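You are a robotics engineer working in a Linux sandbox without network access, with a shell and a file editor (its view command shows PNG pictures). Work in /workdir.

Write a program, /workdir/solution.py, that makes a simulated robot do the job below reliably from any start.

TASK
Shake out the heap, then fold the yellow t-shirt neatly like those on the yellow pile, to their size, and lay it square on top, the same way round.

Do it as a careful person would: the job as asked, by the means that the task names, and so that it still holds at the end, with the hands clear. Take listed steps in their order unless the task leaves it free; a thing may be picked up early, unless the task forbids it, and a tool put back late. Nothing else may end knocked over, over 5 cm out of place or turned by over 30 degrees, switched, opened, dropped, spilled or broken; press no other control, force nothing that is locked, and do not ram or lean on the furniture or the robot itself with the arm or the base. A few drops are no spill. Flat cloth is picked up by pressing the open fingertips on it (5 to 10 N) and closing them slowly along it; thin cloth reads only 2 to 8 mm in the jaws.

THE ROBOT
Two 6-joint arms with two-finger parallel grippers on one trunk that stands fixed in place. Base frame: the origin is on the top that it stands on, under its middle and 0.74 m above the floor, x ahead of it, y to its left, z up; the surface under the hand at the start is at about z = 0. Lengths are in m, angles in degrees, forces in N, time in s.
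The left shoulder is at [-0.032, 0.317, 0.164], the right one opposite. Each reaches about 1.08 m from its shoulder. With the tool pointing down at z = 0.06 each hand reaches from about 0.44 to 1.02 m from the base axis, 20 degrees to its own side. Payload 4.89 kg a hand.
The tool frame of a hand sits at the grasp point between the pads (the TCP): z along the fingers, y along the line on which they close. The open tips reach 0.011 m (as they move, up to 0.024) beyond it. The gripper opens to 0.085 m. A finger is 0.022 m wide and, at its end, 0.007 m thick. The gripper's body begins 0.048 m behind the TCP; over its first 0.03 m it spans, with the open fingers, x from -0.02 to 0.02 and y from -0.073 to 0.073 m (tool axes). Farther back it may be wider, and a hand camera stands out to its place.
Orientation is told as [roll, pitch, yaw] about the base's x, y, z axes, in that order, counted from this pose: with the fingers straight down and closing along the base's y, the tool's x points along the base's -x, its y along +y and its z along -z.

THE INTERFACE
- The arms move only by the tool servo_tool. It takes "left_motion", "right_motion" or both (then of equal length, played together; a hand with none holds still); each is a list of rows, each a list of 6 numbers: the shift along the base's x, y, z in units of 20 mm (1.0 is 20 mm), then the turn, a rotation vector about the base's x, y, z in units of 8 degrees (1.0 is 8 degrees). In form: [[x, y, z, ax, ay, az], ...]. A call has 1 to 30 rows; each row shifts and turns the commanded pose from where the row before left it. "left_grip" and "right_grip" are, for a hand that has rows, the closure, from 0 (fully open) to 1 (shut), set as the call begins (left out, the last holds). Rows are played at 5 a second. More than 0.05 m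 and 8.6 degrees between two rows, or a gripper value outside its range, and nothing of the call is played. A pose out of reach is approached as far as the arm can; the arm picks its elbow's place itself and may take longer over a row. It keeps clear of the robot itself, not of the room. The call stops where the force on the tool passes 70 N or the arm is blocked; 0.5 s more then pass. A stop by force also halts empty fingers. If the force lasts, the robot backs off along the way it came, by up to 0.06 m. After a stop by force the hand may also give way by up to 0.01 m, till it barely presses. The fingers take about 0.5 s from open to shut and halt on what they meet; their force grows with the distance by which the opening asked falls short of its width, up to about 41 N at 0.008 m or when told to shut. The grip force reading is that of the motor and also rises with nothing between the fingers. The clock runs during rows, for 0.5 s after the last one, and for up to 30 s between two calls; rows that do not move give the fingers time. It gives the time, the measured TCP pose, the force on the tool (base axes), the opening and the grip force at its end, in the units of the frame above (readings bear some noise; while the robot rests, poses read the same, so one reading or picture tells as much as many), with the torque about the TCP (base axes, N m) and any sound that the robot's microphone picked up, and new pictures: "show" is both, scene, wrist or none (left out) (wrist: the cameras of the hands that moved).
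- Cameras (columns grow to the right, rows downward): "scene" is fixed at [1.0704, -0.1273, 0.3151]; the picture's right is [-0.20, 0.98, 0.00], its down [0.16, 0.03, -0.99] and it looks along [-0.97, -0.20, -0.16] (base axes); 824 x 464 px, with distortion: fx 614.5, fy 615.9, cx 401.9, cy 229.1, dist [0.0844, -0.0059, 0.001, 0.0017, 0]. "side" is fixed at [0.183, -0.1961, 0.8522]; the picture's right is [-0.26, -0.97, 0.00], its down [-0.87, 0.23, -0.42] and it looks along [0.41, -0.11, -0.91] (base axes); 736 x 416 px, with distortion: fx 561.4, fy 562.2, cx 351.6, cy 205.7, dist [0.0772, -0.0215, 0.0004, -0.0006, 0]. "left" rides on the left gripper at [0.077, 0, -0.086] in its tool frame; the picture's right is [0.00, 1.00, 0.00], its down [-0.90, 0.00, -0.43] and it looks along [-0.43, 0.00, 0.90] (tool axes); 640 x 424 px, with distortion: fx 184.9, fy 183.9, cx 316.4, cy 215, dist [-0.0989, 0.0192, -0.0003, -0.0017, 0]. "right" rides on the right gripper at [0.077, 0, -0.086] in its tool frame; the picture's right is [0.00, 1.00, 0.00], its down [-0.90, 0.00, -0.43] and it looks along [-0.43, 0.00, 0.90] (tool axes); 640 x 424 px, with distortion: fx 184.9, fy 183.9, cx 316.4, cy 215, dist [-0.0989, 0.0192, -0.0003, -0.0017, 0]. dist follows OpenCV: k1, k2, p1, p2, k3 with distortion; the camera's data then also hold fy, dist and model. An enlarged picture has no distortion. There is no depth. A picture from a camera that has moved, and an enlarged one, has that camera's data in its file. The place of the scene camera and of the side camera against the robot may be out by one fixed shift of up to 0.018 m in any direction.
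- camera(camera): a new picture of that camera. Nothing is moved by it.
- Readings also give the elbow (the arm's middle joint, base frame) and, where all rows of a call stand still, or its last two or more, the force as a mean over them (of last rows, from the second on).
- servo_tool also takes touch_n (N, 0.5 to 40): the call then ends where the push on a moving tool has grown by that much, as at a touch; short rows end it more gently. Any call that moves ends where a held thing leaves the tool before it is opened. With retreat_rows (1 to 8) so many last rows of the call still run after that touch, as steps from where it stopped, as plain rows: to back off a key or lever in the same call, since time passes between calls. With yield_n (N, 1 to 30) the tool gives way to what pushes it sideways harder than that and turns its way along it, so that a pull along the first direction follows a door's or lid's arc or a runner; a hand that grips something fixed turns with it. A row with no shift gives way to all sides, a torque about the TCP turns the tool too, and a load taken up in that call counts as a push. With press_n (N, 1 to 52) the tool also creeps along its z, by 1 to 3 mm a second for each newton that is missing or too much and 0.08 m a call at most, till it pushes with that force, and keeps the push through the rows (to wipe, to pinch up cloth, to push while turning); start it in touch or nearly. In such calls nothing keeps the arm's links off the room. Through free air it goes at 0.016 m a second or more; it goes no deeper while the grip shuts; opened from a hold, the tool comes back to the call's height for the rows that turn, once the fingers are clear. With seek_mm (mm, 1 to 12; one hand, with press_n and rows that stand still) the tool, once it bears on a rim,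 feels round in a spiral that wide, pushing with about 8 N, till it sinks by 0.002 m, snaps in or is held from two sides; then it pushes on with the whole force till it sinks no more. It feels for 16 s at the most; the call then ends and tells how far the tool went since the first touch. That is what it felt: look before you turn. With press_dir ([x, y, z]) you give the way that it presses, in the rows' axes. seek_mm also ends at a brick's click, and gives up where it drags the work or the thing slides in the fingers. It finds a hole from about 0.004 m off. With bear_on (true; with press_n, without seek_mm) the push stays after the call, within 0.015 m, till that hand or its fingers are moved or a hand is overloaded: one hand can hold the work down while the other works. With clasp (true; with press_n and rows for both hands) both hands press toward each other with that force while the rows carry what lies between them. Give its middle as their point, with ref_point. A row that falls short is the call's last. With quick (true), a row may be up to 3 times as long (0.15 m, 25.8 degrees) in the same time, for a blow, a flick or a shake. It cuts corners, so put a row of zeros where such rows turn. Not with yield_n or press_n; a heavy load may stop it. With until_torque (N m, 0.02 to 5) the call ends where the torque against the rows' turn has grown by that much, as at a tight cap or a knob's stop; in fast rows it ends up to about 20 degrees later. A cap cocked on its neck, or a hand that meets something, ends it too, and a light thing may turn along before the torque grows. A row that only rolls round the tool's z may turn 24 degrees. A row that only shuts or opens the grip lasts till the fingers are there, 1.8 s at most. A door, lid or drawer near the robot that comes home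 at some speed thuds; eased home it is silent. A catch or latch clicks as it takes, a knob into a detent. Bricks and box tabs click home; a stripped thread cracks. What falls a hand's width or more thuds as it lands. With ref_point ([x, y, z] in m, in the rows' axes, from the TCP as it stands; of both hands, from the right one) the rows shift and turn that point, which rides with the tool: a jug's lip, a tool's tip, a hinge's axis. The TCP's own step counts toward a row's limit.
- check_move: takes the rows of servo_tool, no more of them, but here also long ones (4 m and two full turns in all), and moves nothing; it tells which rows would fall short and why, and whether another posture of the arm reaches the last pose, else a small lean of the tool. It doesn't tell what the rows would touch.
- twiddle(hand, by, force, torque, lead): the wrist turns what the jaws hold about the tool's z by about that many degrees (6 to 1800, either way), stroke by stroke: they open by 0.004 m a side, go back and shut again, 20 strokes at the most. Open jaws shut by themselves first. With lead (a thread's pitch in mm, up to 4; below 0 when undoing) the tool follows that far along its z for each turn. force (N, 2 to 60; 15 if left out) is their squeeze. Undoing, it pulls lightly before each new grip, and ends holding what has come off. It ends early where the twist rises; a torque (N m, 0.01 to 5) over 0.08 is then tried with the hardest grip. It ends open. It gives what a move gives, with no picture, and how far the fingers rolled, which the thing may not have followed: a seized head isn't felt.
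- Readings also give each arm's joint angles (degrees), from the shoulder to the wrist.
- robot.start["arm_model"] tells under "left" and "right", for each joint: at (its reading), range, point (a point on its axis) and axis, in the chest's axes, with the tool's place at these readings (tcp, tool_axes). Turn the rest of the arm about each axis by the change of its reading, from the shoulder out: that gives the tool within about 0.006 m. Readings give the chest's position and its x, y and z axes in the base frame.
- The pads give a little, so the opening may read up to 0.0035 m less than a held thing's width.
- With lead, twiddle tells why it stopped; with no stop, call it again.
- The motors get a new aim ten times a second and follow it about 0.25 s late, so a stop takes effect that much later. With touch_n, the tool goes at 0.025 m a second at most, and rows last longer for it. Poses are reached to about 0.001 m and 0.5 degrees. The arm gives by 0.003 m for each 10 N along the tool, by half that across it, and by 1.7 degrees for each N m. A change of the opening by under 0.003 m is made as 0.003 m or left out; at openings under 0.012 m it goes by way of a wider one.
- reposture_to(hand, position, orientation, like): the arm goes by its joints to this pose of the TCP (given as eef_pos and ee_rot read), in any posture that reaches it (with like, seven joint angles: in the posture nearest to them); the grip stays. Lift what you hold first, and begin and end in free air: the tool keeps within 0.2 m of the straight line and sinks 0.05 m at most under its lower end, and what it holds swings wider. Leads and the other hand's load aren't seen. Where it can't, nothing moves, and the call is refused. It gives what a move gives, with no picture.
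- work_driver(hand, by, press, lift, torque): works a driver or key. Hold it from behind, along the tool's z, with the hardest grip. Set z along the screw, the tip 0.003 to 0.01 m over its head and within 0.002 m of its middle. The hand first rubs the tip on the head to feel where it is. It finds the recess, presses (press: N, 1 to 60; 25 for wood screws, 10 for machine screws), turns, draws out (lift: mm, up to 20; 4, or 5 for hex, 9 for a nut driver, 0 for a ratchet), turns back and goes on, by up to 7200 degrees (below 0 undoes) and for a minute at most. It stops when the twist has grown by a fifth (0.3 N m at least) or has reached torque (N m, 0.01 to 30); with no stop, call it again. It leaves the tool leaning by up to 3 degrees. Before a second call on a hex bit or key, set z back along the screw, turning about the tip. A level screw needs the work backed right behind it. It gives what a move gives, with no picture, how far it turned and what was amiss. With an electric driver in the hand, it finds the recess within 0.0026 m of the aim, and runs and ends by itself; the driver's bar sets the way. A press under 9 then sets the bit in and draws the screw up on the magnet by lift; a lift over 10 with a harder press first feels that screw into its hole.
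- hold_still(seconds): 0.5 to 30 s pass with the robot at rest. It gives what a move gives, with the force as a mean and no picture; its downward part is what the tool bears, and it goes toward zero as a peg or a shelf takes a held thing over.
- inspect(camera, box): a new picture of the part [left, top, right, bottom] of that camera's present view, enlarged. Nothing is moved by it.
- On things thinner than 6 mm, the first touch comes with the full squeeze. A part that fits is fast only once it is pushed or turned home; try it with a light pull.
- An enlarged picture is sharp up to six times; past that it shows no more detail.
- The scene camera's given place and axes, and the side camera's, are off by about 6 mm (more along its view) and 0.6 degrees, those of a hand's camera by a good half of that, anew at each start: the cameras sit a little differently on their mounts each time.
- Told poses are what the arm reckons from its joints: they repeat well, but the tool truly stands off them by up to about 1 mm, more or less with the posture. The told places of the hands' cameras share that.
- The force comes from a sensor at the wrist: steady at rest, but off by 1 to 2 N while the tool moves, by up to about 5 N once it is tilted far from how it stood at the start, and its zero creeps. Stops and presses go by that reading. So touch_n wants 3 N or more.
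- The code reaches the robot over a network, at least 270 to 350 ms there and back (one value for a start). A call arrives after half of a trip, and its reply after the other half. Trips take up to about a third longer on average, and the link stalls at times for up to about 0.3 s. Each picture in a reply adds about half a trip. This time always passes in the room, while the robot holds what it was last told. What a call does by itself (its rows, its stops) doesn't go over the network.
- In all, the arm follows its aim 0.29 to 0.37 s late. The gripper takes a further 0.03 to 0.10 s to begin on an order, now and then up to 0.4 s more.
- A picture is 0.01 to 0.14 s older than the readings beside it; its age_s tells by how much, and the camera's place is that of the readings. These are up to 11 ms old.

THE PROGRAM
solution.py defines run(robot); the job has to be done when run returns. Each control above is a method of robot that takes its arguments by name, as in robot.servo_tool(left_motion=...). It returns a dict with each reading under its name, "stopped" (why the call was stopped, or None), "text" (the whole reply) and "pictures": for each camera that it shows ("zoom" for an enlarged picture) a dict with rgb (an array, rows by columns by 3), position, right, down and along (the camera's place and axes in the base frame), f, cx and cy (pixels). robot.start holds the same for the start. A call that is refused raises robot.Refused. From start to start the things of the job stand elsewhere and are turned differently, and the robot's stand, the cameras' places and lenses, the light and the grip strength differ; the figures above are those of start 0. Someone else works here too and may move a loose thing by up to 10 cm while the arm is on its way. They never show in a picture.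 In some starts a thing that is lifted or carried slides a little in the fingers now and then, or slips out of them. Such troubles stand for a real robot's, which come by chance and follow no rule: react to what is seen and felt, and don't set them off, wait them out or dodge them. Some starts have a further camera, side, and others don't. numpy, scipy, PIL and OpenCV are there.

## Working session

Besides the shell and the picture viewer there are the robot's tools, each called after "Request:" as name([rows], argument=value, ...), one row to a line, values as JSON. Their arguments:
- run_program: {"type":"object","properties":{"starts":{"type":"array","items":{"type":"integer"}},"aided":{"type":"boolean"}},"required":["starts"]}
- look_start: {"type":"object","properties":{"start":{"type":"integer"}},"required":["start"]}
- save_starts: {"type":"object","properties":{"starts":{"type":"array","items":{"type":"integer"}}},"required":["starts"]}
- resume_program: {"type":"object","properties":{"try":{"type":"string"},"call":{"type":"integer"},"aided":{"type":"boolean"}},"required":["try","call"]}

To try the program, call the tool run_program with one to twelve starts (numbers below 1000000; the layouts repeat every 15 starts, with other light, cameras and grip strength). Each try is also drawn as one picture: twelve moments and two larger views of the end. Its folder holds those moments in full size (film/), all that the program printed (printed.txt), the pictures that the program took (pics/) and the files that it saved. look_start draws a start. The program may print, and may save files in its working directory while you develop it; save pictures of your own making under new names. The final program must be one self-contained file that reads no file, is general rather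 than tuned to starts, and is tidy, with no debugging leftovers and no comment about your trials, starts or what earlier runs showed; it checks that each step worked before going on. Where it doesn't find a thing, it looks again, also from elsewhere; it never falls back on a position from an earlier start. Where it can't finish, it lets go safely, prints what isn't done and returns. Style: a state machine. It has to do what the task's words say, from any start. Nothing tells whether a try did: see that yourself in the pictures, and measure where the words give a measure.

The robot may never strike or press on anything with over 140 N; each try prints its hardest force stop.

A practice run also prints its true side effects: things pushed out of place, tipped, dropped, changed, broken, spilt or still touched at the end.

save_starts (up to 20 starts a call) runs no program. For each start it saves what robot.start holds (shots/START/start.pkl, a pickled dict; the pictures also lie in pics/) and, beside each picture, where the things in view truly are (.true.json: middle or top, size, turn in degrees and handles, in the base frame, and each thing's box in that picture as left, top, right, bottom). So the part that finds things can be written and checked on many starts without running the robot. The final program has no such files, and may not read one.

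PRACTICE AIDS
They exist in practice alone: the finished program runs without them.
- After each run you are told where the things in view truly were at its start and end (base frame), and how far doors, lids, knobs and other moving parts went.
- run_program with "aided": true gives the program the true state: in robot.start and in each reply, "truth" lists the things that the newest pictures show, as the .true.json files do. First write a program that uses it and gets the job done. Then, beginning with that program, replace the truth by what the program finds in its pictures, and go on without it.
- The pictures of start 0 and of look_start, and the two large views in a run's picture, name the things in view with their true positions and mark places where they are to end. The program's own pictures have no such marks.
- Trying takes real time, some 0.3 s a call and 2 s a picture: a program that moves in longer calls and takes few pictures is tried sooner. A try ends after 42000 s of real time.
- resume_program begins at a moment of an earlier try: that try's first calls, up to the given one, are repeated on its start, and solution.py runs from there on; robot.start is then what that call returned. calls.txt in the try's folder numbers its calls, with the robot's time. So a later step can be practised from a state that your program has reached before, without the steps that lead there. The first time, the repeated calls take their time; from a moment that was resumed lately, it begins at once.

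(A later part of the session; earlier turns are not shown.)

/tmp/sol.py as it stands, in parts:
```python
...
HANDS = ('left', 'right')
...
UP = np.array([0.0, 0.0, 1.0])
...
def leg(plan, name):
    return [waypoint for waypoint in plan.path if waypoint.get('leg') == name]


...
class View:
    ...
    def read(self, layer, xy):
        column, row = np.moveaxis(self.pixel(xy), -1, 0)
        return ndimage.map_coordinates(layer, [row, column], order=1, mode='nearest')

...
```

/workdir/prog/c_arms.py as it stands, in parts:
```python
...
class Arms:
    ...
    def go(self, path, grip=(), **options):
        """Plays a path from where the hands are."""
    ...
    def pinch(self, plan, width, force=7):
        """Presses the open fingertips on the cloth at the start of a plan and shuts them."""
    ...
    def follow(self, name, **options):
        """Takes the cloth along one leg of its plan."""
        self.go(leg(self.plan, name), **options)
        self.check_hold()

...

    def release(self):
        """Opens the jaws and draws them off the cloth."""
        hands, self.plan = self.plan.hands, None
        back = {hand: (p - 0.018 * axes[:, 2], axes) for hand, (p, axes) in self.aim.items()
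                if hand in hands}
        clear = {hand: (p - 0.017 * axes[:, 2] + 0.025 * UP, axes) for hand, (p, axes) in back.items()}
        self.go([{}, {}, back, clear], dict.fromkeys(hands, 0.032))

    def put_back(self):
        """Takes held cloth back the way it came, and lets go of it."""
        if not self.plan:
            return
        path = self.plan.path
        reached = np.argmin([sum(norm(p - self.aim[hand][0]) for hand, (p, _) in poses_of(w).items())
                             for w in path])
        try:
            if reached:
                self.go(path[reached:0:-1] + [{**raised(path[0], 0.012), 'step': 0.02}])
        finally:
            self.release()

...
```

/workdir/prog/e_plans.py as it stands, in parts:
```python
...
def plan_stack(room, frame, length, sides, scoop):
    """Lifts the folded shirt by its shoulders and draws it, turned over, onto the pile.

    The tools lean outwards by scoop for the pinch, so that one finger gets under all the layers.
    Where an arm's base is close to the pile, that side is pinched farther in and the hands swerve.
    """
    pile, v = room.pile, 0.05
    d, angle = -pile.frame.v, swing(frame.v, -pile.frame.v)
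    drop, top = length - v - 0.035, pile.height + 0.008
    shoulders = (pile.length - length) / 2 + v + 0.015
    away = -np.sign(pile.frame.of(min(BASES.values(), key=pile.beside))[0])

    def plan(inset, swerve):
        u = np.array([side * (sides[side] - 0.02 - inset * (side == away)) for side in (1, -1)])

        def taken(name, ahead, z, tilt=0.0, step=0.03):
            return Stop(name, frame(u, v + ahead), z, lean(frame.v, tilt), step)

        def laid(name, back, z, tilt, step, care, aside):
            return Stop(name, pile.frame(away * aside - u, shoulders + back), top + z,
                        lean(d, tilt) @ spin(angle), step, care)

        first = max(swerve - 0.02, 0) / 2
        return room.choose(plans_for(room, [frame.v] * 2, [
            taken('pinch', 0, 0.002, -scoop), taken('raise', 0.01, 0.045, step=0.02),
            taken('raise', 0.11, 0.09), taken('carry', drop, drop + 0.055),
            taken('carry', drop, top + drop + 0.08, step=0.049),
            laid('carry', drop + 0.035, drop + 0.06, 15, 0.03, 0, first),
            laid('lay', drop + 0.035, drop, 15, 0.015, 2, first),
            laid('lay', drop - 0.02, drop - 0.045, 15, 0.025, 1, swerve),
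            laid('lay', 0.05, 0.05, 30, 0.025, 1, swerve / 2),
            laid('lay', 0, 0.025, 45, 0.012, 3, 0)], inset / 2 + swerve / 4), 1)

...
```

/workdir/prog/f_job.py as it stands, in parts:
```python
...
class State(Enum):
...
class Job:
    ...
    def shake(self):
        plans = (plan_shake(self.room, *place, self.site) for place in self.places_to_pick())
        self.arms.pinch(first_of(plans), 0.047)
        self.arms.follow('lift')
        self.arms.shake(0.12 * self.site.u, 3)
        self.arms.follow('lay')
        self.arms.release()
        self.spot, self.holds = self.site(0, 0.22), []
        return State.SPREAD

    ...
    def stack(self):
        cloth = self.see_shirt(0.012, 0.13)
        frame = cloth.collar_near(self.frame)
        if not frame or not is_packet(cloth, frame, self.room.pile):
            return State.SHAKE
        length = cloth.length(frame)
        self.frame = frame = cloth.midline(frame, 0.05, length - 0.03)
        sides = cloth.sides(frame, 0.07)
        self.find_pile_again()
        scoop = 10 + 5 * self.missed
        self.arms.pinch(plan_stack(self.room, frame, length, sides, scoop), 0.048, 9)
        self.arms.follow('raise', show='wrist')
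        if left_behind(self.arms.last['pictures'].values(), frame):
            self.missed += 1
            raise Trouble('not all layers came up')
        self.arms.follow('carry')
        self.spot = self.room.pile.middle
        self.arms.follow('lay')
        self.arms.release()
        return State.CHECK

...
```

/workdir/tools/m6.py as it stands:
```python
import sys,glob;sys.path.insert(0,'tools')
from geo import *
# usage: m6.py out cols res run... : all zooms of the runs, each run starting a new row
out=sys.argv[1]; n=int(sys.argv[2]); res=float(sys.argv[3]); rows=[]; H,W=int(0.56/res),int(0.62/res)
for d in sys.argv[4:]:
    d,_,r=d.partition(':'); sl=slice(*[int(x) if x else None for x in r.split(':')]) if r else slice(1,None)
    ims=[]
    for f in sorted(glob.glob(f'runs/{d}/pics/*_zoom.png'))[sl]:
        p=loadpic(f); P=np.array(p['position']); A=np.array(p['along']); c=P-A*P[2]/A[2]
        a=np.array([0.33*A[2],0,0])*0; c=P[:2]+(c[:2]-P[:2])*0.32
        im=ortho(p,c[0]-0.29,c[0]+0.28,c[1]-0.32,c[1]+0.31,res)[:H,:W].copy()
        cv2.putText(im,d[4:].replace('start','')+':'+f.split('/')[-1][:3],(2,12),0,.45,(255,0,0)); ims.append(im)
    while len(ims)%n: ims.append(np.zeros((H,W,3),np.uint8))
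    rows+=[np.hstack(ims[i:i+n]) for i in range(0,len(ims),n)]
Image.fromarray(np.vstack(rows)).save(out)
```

View /tmp/m.png

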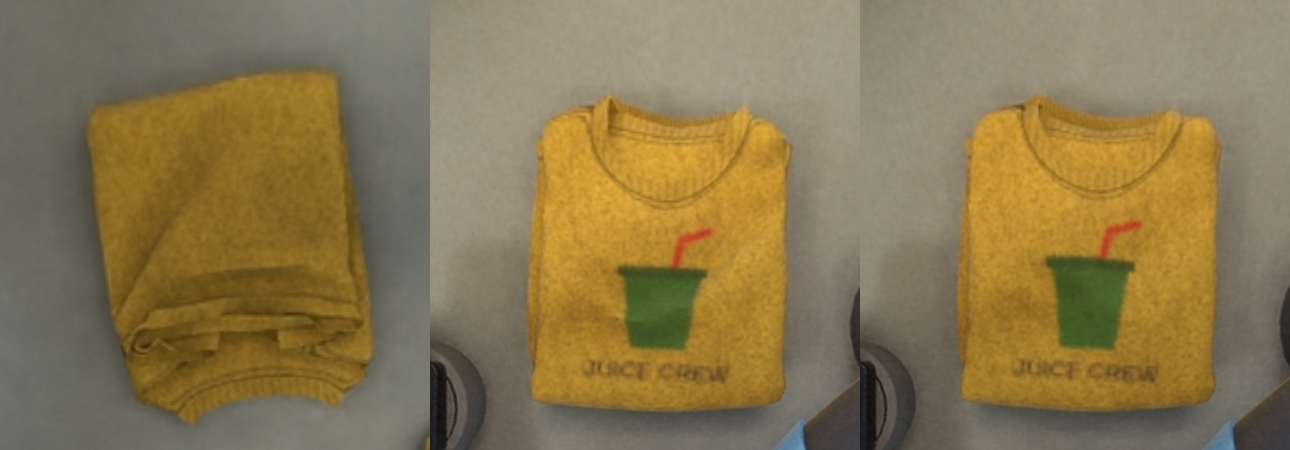

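```bash
cd /workdir && python - <<'EOF'
p='prog/e_plans.py'; s=open(p).read()
s=s.replace("shoulders = (pile.length - length) / 2 + v + 0.015","shoulders = (pile.length - length) / 2 + v + 0.006")
s=s.replace('''    """Lifts the folded shirt by its shoulders and draws it, turned over, onto the pile.
''','''    """Lifts the folded shirt by its shoulders, draws it, turned over, onto the pile and smooths it.
''')
s=s.replace("def laid(name, back, z, tilt, step, care, aside):","def laid(name, back, z, tilt, step=0.03, care=0, aside=0.0):")
s=s.replace("""            laid('lay', 0, 0.025, 45, 0.012, 3, 0)], inset / 2 + swerve / 4), 1)""","""            laid('lay', 0, 0.025, 45, 0.012, 3),
            laid('leave', -0.06, 0.022, 45, 0.015), laid('leave', -0.06, 0.07, 45),
            laid('smooth', 0.015, 0.07, 30), laid('smooth', 0.015, 0.016, 30, 0.015),
            laid('smooth', -0.012, 0.016, 30, 0.006), laid('smooth', -0.012, 0.07, 30)],
            inset / 2 + swerve / 4), 1)""")
open(p,'w').write(s)
p='prog/c_arms.py'; s=open(p).read()
a=s.index("    def release(self):"); b=s.index("    def put_back")
s=s[:a]+'''    def release(self, path=None):
        """Opens the jaws and draws them off the cloth, along a path or else backwards."""
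        hands, self.plan = self.plan.hands, None
        back = {hand: (p - 0.018 * axes[:, 2], axes) for hand, (p, axes) in self.aim.items()
                if hand in hands}
        clear = {hand: (p - 0.017 * axes[:, 2] + 0.025 * UP, axes) for hand, (p, axes) in back.items()}
        self.go([{}, {}] + (path or [back, clear]), dict.fromkeys(hands, 0.032))

'''+s[b:]
open(p,'w').write(s)
p='prog/f_job.py'; s=open(p).read()
s=s.replace("""        self.arms.pinch(plan_stack(self.room, frame, length, sides, scoop), 0.048, 9)
""","""        plan = plan_stack(self.room, frame, length, sides, scoop)
        self.arms.pinch(plan, 0.048, 9)
""").replace("""        self.arms.follow('lay')
        self.arms.release()
        return State.CHECK""","""        self.arms.follow('lay')
        self.arms.release(leg(plan, 'leave'))
        self.arms.go(leg(plan, 'smooth'), dict.fromkeys(HANDS, 0))
        return State.CHECK""")
open(p,'w').write(s)
EOF
grep -v "folded yellow\|rehearse\|floor" runs/021_start157/log.txt | cut -c1-250 | sed "s/   TRUTH {'name': 'yellow t-shirt',/   /" | awk 'NR<12 || /FOLD_HALF/{f=1} NR==12{f=0} f'| head -70
```

```text
== SURVEY 0.0
#1 t=2.5  l=[0.42,0.26,0.42] [0,-10,0] w=0.0853 F=[0,0,-1] r=[0.419,-0.26,0.42] [0,-10,0] w=0.0853 F=[-1,1,0]
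#2 t=5.0  l=[0.33,0.26,0.42] [0,32,0] w=0.0853 F=[2,2,-1] r=[0.33,-0.26,0.42] [0,32,0] w=0.0853 F=[1,0,-1]
edges [(0, 0.632, True), (90, 0.544, False), (180, 0.152, False), (-90, 0.928, True)]
#3 t=8.8  l=[0.42,0.3,0.28] [0,0,0] w=0.0853 F=[0,0,0] r=[0.027,-0.179,0.364] [0,0,0] w=0.0853 F=[0,0,0]
#4 inspect
   'centre': [0.292,0.421,0.032],'corners': [[0.192,0.35,0.003],[0.241,0.32,0.004],[0.41,0.469,0.008],[0.336,0.521,0.002]],'top_z': 0.111,'own_corners': [[0.296,0.342,0.001],[0.288,0.414,0.001],[0.39,0.471,0.001],[0.21
pile [0.0142, -0.1701] 167.4712 0.1733 0.2087 0.0476
site 0.0238 [0.125, 0.079] -3
site 0.0251 [0.115, 0.159] -3
chosen [0.1252, 0.0795] -2.5288
== FOLD_HALF 116.2
#46 t=121.0  l=[0.522,0.133,0.027] [0,0,-90] w=0.0397 F=[-1,0,2] r=[0.525,-0.003,0.028] [0,0,90] w=0.0409 F=[-1,0,5]
#47 t=122.6  l=[0.522,0.132,0.026] [0,0,-90] w=0.04 F=[-1,1,7] r=[0.525,-0.003,0.028] [0,0,90] w=0.0409 F=[-1,0,7]
#48 t=128.6  l=[0.523,0.133,0.028] [1,0,-90] w=0.0061 F=[0,-1,7] r=[0.525,-0.002,0.03] [-1,0,90] w=0.0064 F=[0,0,8]
#49 t=133.8  l=[0.163,0.13,0.041] [25,0,-90] w=0.0052 F=[0,-1,1] r=[0.17,-0.005,0.043] [-11,0,90] w=0.0043 F=[2,0,5]
#50 t=136.3  l=[0.148,0.131,0.097] [25,0,-90] w=0.0325 F=[0,-2,0] r=[0.163,-0.006,0.102] [-10,0,90] w=0.0325 F=[0,0,0]
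== STACK 136.3
#51 t=142.9  l=[0.419,0.101,0.279] [0,0,0] w=0.0325 F=[0,0,-1] r=[0.217,0.061,0.452] [0,0,0] w=0.0853 F=[0,0,0]
#52 inspect
   'centre': [0.239,0.055,0.015],'corners': [[0.146,-0.015,0.004],[0.318,-0.038,0.024],[0.331,0.139,0.018],[0.152,0.145,0.01]],'top_z': 0.052,'own_corners': [[0.195,0.089,0.037],[0.183,0.004,0.047],[0.249,0.033,0.02],[
   collar 0.0015 [-0.015, 0.0056] -5.157
   packet 0.2013 [0.181, 0.176, 0.181, 0.181, 0.183] 0.9128
#53 t=145.9  l=[0.419,0.1,0.279] [0,0,0] w=0.0325 F=[0,0,0] r=[0.023,-0.172,0.361] [0,0,0] w=0.0853 F=[0,0,0]
#54 inspect
   'centre': [0.239,0.055,0.015],'corners': [[0.146,-0.015,0.004],[0.318,-0.038,0.024],[0.331,0.139,0.018],[0.152,0.145,0.01]],'top_z': 0.052,'own_corners': [[0.195,0.089,0.037],[0.183,0.004,0.047],[0.249,0.033,0.02],[
pile again (array([ 0.0141, -0.1701]), 167.8, 0.173, 0.208)
#55 t=150.9  l=[0.161,0.133,0.027] [10,0,-92] w=0.0493 F=[-1,1,11] r=[0.157,-0.01,0.027] [-11,0,87] w=0.0493 F=[0,-1,12]
#56 t=153.3  l=[0.162,0.132,0.034] [11,0,-92] w=0.0072 F=[2,-1,11] r=[0.157,-0.009,0.033] [-11,-1,87] w=0.0081 F=[0,0,12]
#57 t=155.7  l=[0.276,0.129,0.114] [0,0,-92] w=0.0061 F=[0,0,-1] r=[0.27,-0.014,0.114] [0,0,87] w=0.0072 F=[-1,0,0]
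   left behind 1 0.0 1.0
   left behind 1 0.0 0.0
   left behind -1 0.0 0.0
   left behind -1 0.0 1.0
#58 t=161.2  l=[-0.057,-0.083,0.286] [-30,0,-102] w=0.0055 F=[2,1,-1] r=[-0.098,-0.22,0.29] [0,0,78] w=0.0072 F=[1,0,0]
#59 t=165.8  l=[0.117,-0.109,0.082] [-84,-12,-75] w=0.0055 F=[2,3,-4] r=[0.077,-0.241,0.094] [44,32,111] w=0.0072 F=[1,2,-2]
#60 t=167.8  l=[0.151,-0.099,0.111] [-83,-12,-75] w=0.0325 F=[2,4,-4] r=[0.094,-0.219,0.141] [43,32,111] w=0.0319 F=[1,0,-3]
== CHECK 167.8
#61 t=171.9  l=[0.42,0.101,0.279] [0,0,0] w=0.0325 F=[1,0,0] r=[0.023,-0.17,0.364] [0,0,0] w=0.0853 F=[1,0,-1]
#62 inspect
   'centre': [-0.009,-0.186,0.063],'corners': [[-0.066,-0.27,0.06],[0.099,-0.273,0.058],[0.117,-0.106,0.066],[-0.085,-0.109,0.069]],'top_z': 0.114,'own_corners': [[0.135,-0.15,0.043],[0.103,-0.23,0.073],[-0.042,-0.202,
== SHAKE 171.9
#63 t=173.7  l=[0.42,0.101,0.279] [0,0,0] w=0.0325 F=[0,0,0] r=[0.023,-0.17,0.363] [0,0,0] w=0.0853 F=[0,0,-1]
#64 inspect
   'centre': [-0.009,-0.186,0.063],'corners': [[-0.066,-0.27,0.06],[0.099,-0.273,0.058],[0.117,-0.106,0.066],[-0.085,-0.109,0.069]],'top_z': 0.114,'own_corners': [[0.135,-0.15,0.043],[0.103,-0.23,0.073],[-0.042,-0.202,
#65 t=179.0  l=[0.35,0.681,0.279] [0,0,0] w=0.0325 F=[0,0,0] r=[-0.028,-0.162,0.087] [0,0,77] w=0.0473 F=[0,0,1]
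#66 t=180.6  l=[0.35,0.681,0.279] [0,0,0] w=0.0325 F=[0,0,0] r=[-0.028,-0.162,0.082] [0,0,77] w=0.0473 F=[0,0,1]
#67 t=182.2  l=[0.35,0.681,0.279] [0,0,0] w=0.0325 F=[0,0,0] r=[-0.028,-0.162,0.079] [0,0,77] w=0.0473 F=[0,0,2]
#68 t=183.8  l=[0.35,0.681,0.279] [0,0,0] w=0.0325 F=[0,0,0] r=[-0.028,-0.162,0.076] [0,0,77] w=0.0473 F=[-1,0,4]
#69 t=186.6  l=[0.35,0.681,0.278] [0,0,0] w=0.0325 F=[1,0,0] r=[-0.028,-0.162,0.076] [0,0,77] w=0.0049 F=[-2,0,6]
#70 t=193.2  l=[0.35,0.681,0.279] [0,0,0] w=0.0325 F=[0,0,0] r=[0.351,0.318,0.55] [30,-14,-7] w=0.0043 F=[-1,0,1]
#71 t=198.8  l=[0.35,0.681,0.279] [0,0,0] w=0.0325 F=[0,0,0] r=[0.35,0.318,0.549] [30,-14,-7] w=0.0043 F=[0,0,1]
#72 t=200.4  l=[0.349,0.681,0.279] [0,0,0] w=0.0325 F=[0,0,0] r=[0.35,0.303,0.452] [15,-15,-5] w=0.0043 F=[-1,0,0]
   TEXT clock: 200.4
left_eef_pos: [0.3494, 0.6813, 0.2787]
left_ee_rot: [0.1, 0.0, -0.2]
left_force: [0.4, 0.3, 0.1]
left_moment: [-0.04, 0.05, -0.01]
left_grip_width: 0.0325
left_finger_force: 0.0
left_joint angles: [-62.1, -16.8, 0.0, 114.2, 97.5, 90.1, -62.3]
left_elbow: [0.009, 0.3079, 0.5711]
right_eef_pos: [0.3495, 0.303, 0.4524]
right_ee_rot: [15.3, -14.8, -5.1]
right_force: [-0.9, -0.4, 0.5]
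righ
!! TROUBLE Trouble('the right arm fell short')
#73 t=207.4  l=[0.35,0.681,0.284] [0,0,0] w=0.0325 F=[0,0,-1] r=[-0.027,-0.161,0.152] [0,0,78] w=0.0041 F=[0,0,0]
#74 t=209.0  l=[0.35,0.681,0.292] [0,0,0] w=0.0325 F=[0,0,0] r=[-0.027,-0.162,0.104] [0,0,78] w=0.0041 F=[0,0,1]
#75 t=211.0  l=[0.35,0.681,0.292] [0,0,0] w=0.0325 F=[0,0,-1] r=[-0.026,-0.162,0.164] [0,0,78] w=0.0319 F=[0,0,0]
```

View /workdir/runs/021_start157/film.png

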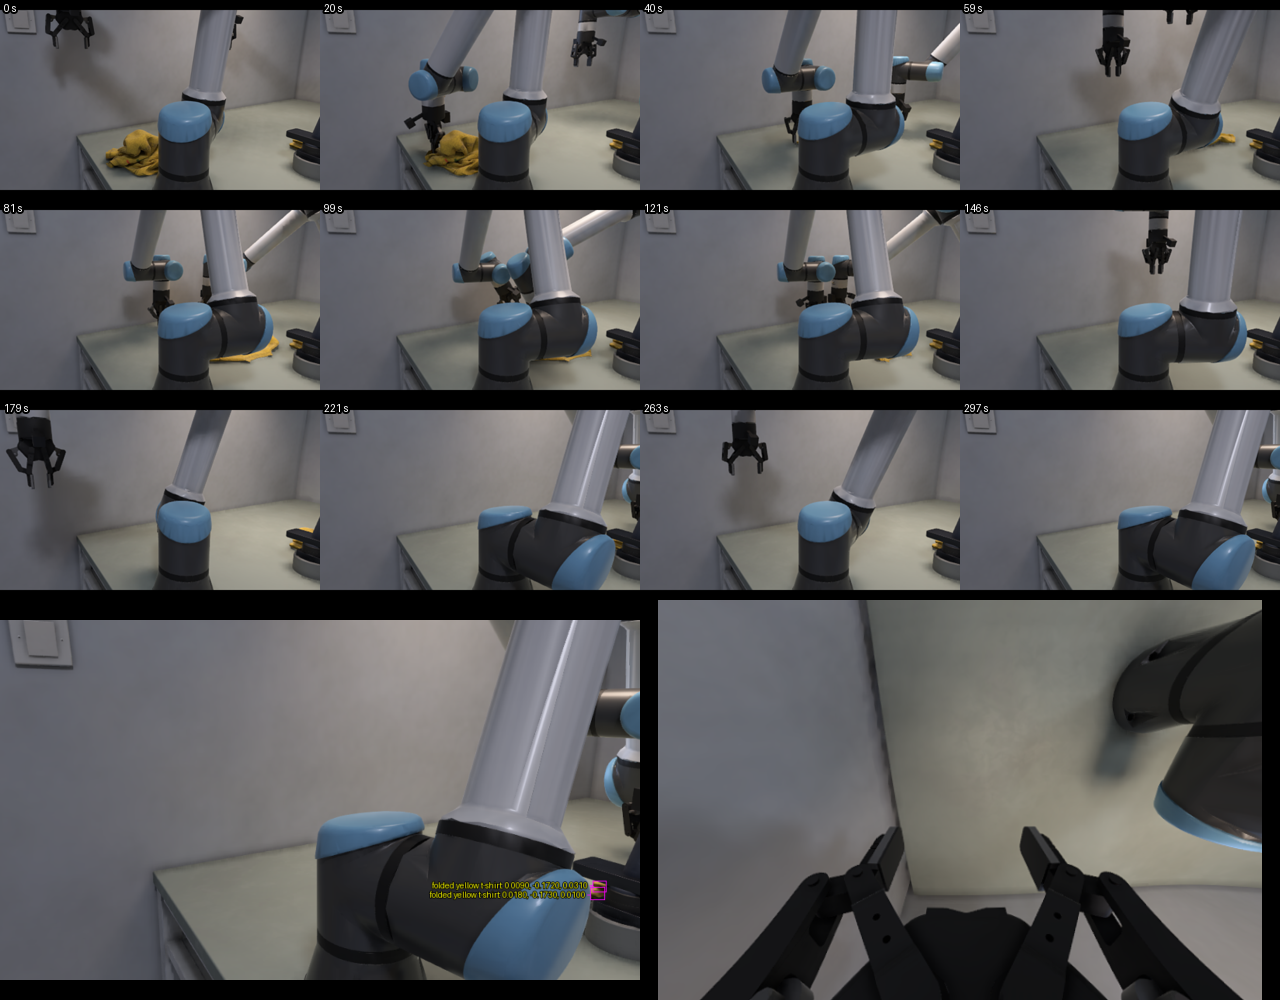

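```bash
cd /workdir && python tools/m6.py /tmp/m.png 6 0.002 021_start157:1:14; grep -v "folded yellow\|rehearse\|floor" runs/021_start157/log.txt | cut -c1-200 | sed "s/   TRUTH {'name': 'yellow t-shirt',/   /" | sed -n '/#75/,$p' | grep -v "^left_\|^right_\|^righ" | head -60; grep -i -h "short\|meet" runs/021_start15[27]/printed.txt | head
```

```text
#75 t=211.0  l=[0.35,0.681,0.292] [0,0,0] w=0.0325 F=[0,0,-1] r=[-0.026,-0.162,0.164] [0,0,78] w=0.0319 F=[0,0,0]
== SHAKE 211.0
#76 t=214.1  l=[0.35,0.681,0.279] [0,0,0] w=0.0325 F=[0,1,0] r=[0.023,-0.171,0.364] [0,0,0] w=0.0853 F=[0,0,0]
#77 inspect
   'centre': [-0.052,-0.181,0.067],'corners': [[-0.141,-0.165,0.046],[-0.142,-0.228,0.02],[0.013,-0.252,0.047],[-0.002,-0.088,0.043]],'top_z': 0.127,'own_corners': [[0.
#78 t=220.9  l=[0.055,-0.178,0.086] [0,0,78] w=0.0476 F=[0,1,0] r=[0.2,-0.8,0.279] [0,0,0] w=0.0853 F=[0,0,0]
#79 t=222.6  l=[0.055,-0.177,0.078] [0,0,78] w=0.0476 F=[0,0,0] r=[0.2,-0.8,0.279] [0,0,0] w=0.0853 F=[0,0,0]
#80 t=224.2  l=[0.055,-0.177,0.071] [0,0,78] w=0.0476 F=[0,0,0] r=[0.2,-0.8,0.279] [0,0,0] w=0.0853 F=[0,0,0]
#81 t=225.8  l=[0.054,-0.178,0.063] [0,0,78] w=0.0476 F=[0,1,1] r=[0.2,-0.8,0.279] [0,0,0] w=0.0853 F=[0,0,0]
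#82 t=227.5  l=[0.055,-0.177,0.059] [0,0,78] w=0.0476 F=[0,2,3] r=[0.2,-0.8,0.279] [0,0,0] w=0.0853 F=[0,0,0]
#83 t=229.0  l=[0.055,-0.178,0.058] [0,0,78] w=0.0476 F=[0,2,5] r=[0.2,-0.8,0.279] [0,0,0] w=0.0853 F=[0,0,0]
#84 t=230.6 stopped in row 1 (left hand): the force on the tool passed its limit at 70 N (the readings l=[0.055,-0.178,0.061] [0,0,78] w=0.0 F=[0,2,3] r=[0.2,-0.8,0.279] [0,0,0] w=0.0853 F=[0,0,0]
!! TROUBLE Trouble('stopped in row 1 (left hand): the force on the tool passed its limit at 70 N (the readings are from after the stop); the commanded pose is now the measured one')
#85 t=232.6  l=[0.055,-0.177,0.12] [0,0,78] w=0.0319 F=[0,0,-1] r=[0.2,-0.8,0.279] [0,0,0] w=0.0853 F=[0,0,0]
== SHAKE 232.6
#86 t=235.9  l=[0.024,-0.17,0.363] [0,0,0] w=0.0853 F=[0,1,0] r=[0.2,-0.8,0.28] [0,0,0] w=0.0853 F=[0,0,0]
#87 inspect
   'centre': [-0.062,-0.179,0.065],'corners': [[-0.153,-0.226,0.016],[0.001,-0.252,0.046],[0.002,-0.098,0.058],[-0.145,-0.155,0.043]],'top_z': 0.12,'own_corners': [[0.0
#88 t=244.5  l=[0.42,0.479,0.279] [0,0,0] w=0.0853 F=[0,0,0] r=[-0.162,-0.178,0.029] [-1,0,56] w=0.0484 F=[-1,-4,20]
#89 t=246.1  l=[0.42,0.479,0.279] [0,0,0] w=0.0853 F=[0,0,0] r=[-0.162,-0.178,0.03] [0,0,57] w=0.0476 F=[-1,-1,10]
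#90 t=247.9  l=[0.42,0.479,0.279] [0,0,0] w=0.0853 F=[0,0,0] r=[-0.162,-0.178,0.032] [0,0,57] w=0.002 F=[0,0,8]
#91 t=254.3  l=[0.42,0.479,0.279] [0,0,0] w=0.0853 F=[0,0,0] r=[0.351,0.318,0.55] [30,-14,-6] w=0.002 F=[-1,-1,0]
#92 t=256.1  l=[0.42,0.48,0.279] [0,0,0] w=0.0853 F=[0,0,0] r=[0.353,0.369,0.55] [31,-14,-6] w=0.002 F=[0,-1,1]
   TEXT clock: 256.1

!! TROUBLE Trouble('the right arm fell short')
#93 t=263.1  l=[0.42,0.48,0.286] [0,0,0] w=0.0853 F=[1,0,-1] r=[-0.16,-0.177,0.07] [0,0,56] w=0.002 F=[0,0,0]
#94 t=264.5  l=[0.42,0.48,0.29] [0,0,0] w=0.0853 F=[1,0,0] r=[-0.161,-0.177,0.038] [0,0,56] w=0.002 F=[0,0,1]
#95 t=266.5  l=[0.42,0.48,0.29] [0,0,0] w=0.0853 F=[0,0,0] r=[-0.16,-0.177,0.098] [0,0,57] w=0.0319 F=[0,0,0]
== SHAKE 266.5
#96 t=269.1  l=[0.421,0.48,0.278] [0,0,0] w=0.0853 F=[1,0,0] r=[0.023,-0.17,0.363] [0,0,0] w=0.0853 F=[0,0,0]
#97 inspect
   'centre': [-0.158,-0.16,-0.715],'corners': [[-0.256,-0.181,-0.738],[-0.084,-0.259,-0.736],[-0.072,-0.182,-0.733],[-0.126,0.019,-0.735]],'top_z': -0.668,'own_corners'
#98 t=274.0  l=[0.35,0.679,0.278] [0,0,0] w=0.0853 F=[0,0,-1] r=[-0.027,-0.161,0.087] [0,0,78] w=0.0473 F=[0,0,0]
#99 t=275.6  l=[0.35,0.679,0.278] [0,0,0] w=0.0853 F=[0,0,-1] r=[-0.027,-0.161,0.08] [0,0,78] w=0.0473 F=[0,0,0]
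#100 t=277.2  l=[0.35,0.679,0.278] [0,0,0] w=0.0853 F=[0,0,-1] r=[-0.027,-0.161,0.074] [0,0,78] w=0.0473 F=[0,0,0]
#101 t=278.8  l=[0.35,0.679,0.278] [0,0,0] w=0.0853 F=[0,0,-1] r=[-0.027,-0.161,0.067] [0,0,78] w=0.0473 F=[0,0,1]
#102 t=280.4  l=[0.35,0.679,0.278] [0,0,0] w=0.0853 F=[0,0,-1] r=[-0.027,-0.161,0.062] [0,0,78] w=0.0473 F=[0,0,1]
#103 t=282.1  l=[0.35,0.679,0.278] [0,0,0] w=0.0853 F=[0,0,-1] r=[-0.027,-0.161,0.06] [0,0,78] w=0.0473 F=[0,-1,2]
#104 t=283.8  l=[0.35,0.679,0.278] [0,0,0] w=0.0853 F=[0,0,0] r=[-0.027,-0.161,0.061] [0,0,78] w=0.0 F=[0,-1,5]
!! TROUBLE Trouble('the cloth is not in the fingers')
#105 t=286.6  l=[0.35,0.679,0.278] [0,0,0] w=0.0853 F=[0,0,0] r=[-0.027,-0.161,0.119] [0,0,78] w=0.0319 F=[0,0,0]
== SHAKE 286.6
#106 t=289.9  l=[0.35,0.679,0.278] [0,0,0] w=0.0853 F=[0,0,0] r=[0.023,-0.171,0.365] [0,0,0] w=0.0853 F=[0,-1,0]
#107 inspect
   'centre': [-0.158,-0.16,-0.715],'corners': [[-0.256,-0.181,-0.738],[-0.084,-0.259,-0.736],[-0.072,-0.182,-0.733],[-0.126,0.019,-0.735]],'top_z': -0.668,'own_corners'
#108 t=296.7  l=[0.055,-0.179,0.086] [0,0,78] w=0.0473 F=[0,0,0] r=[0.199,-0.8,0.28] [0,0,0] w=0.0853 F=[0,0,0]
SHAKE: the left arm fell short
SHAKE: the right arm fell short
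SHAKE: the right arm fell short
```

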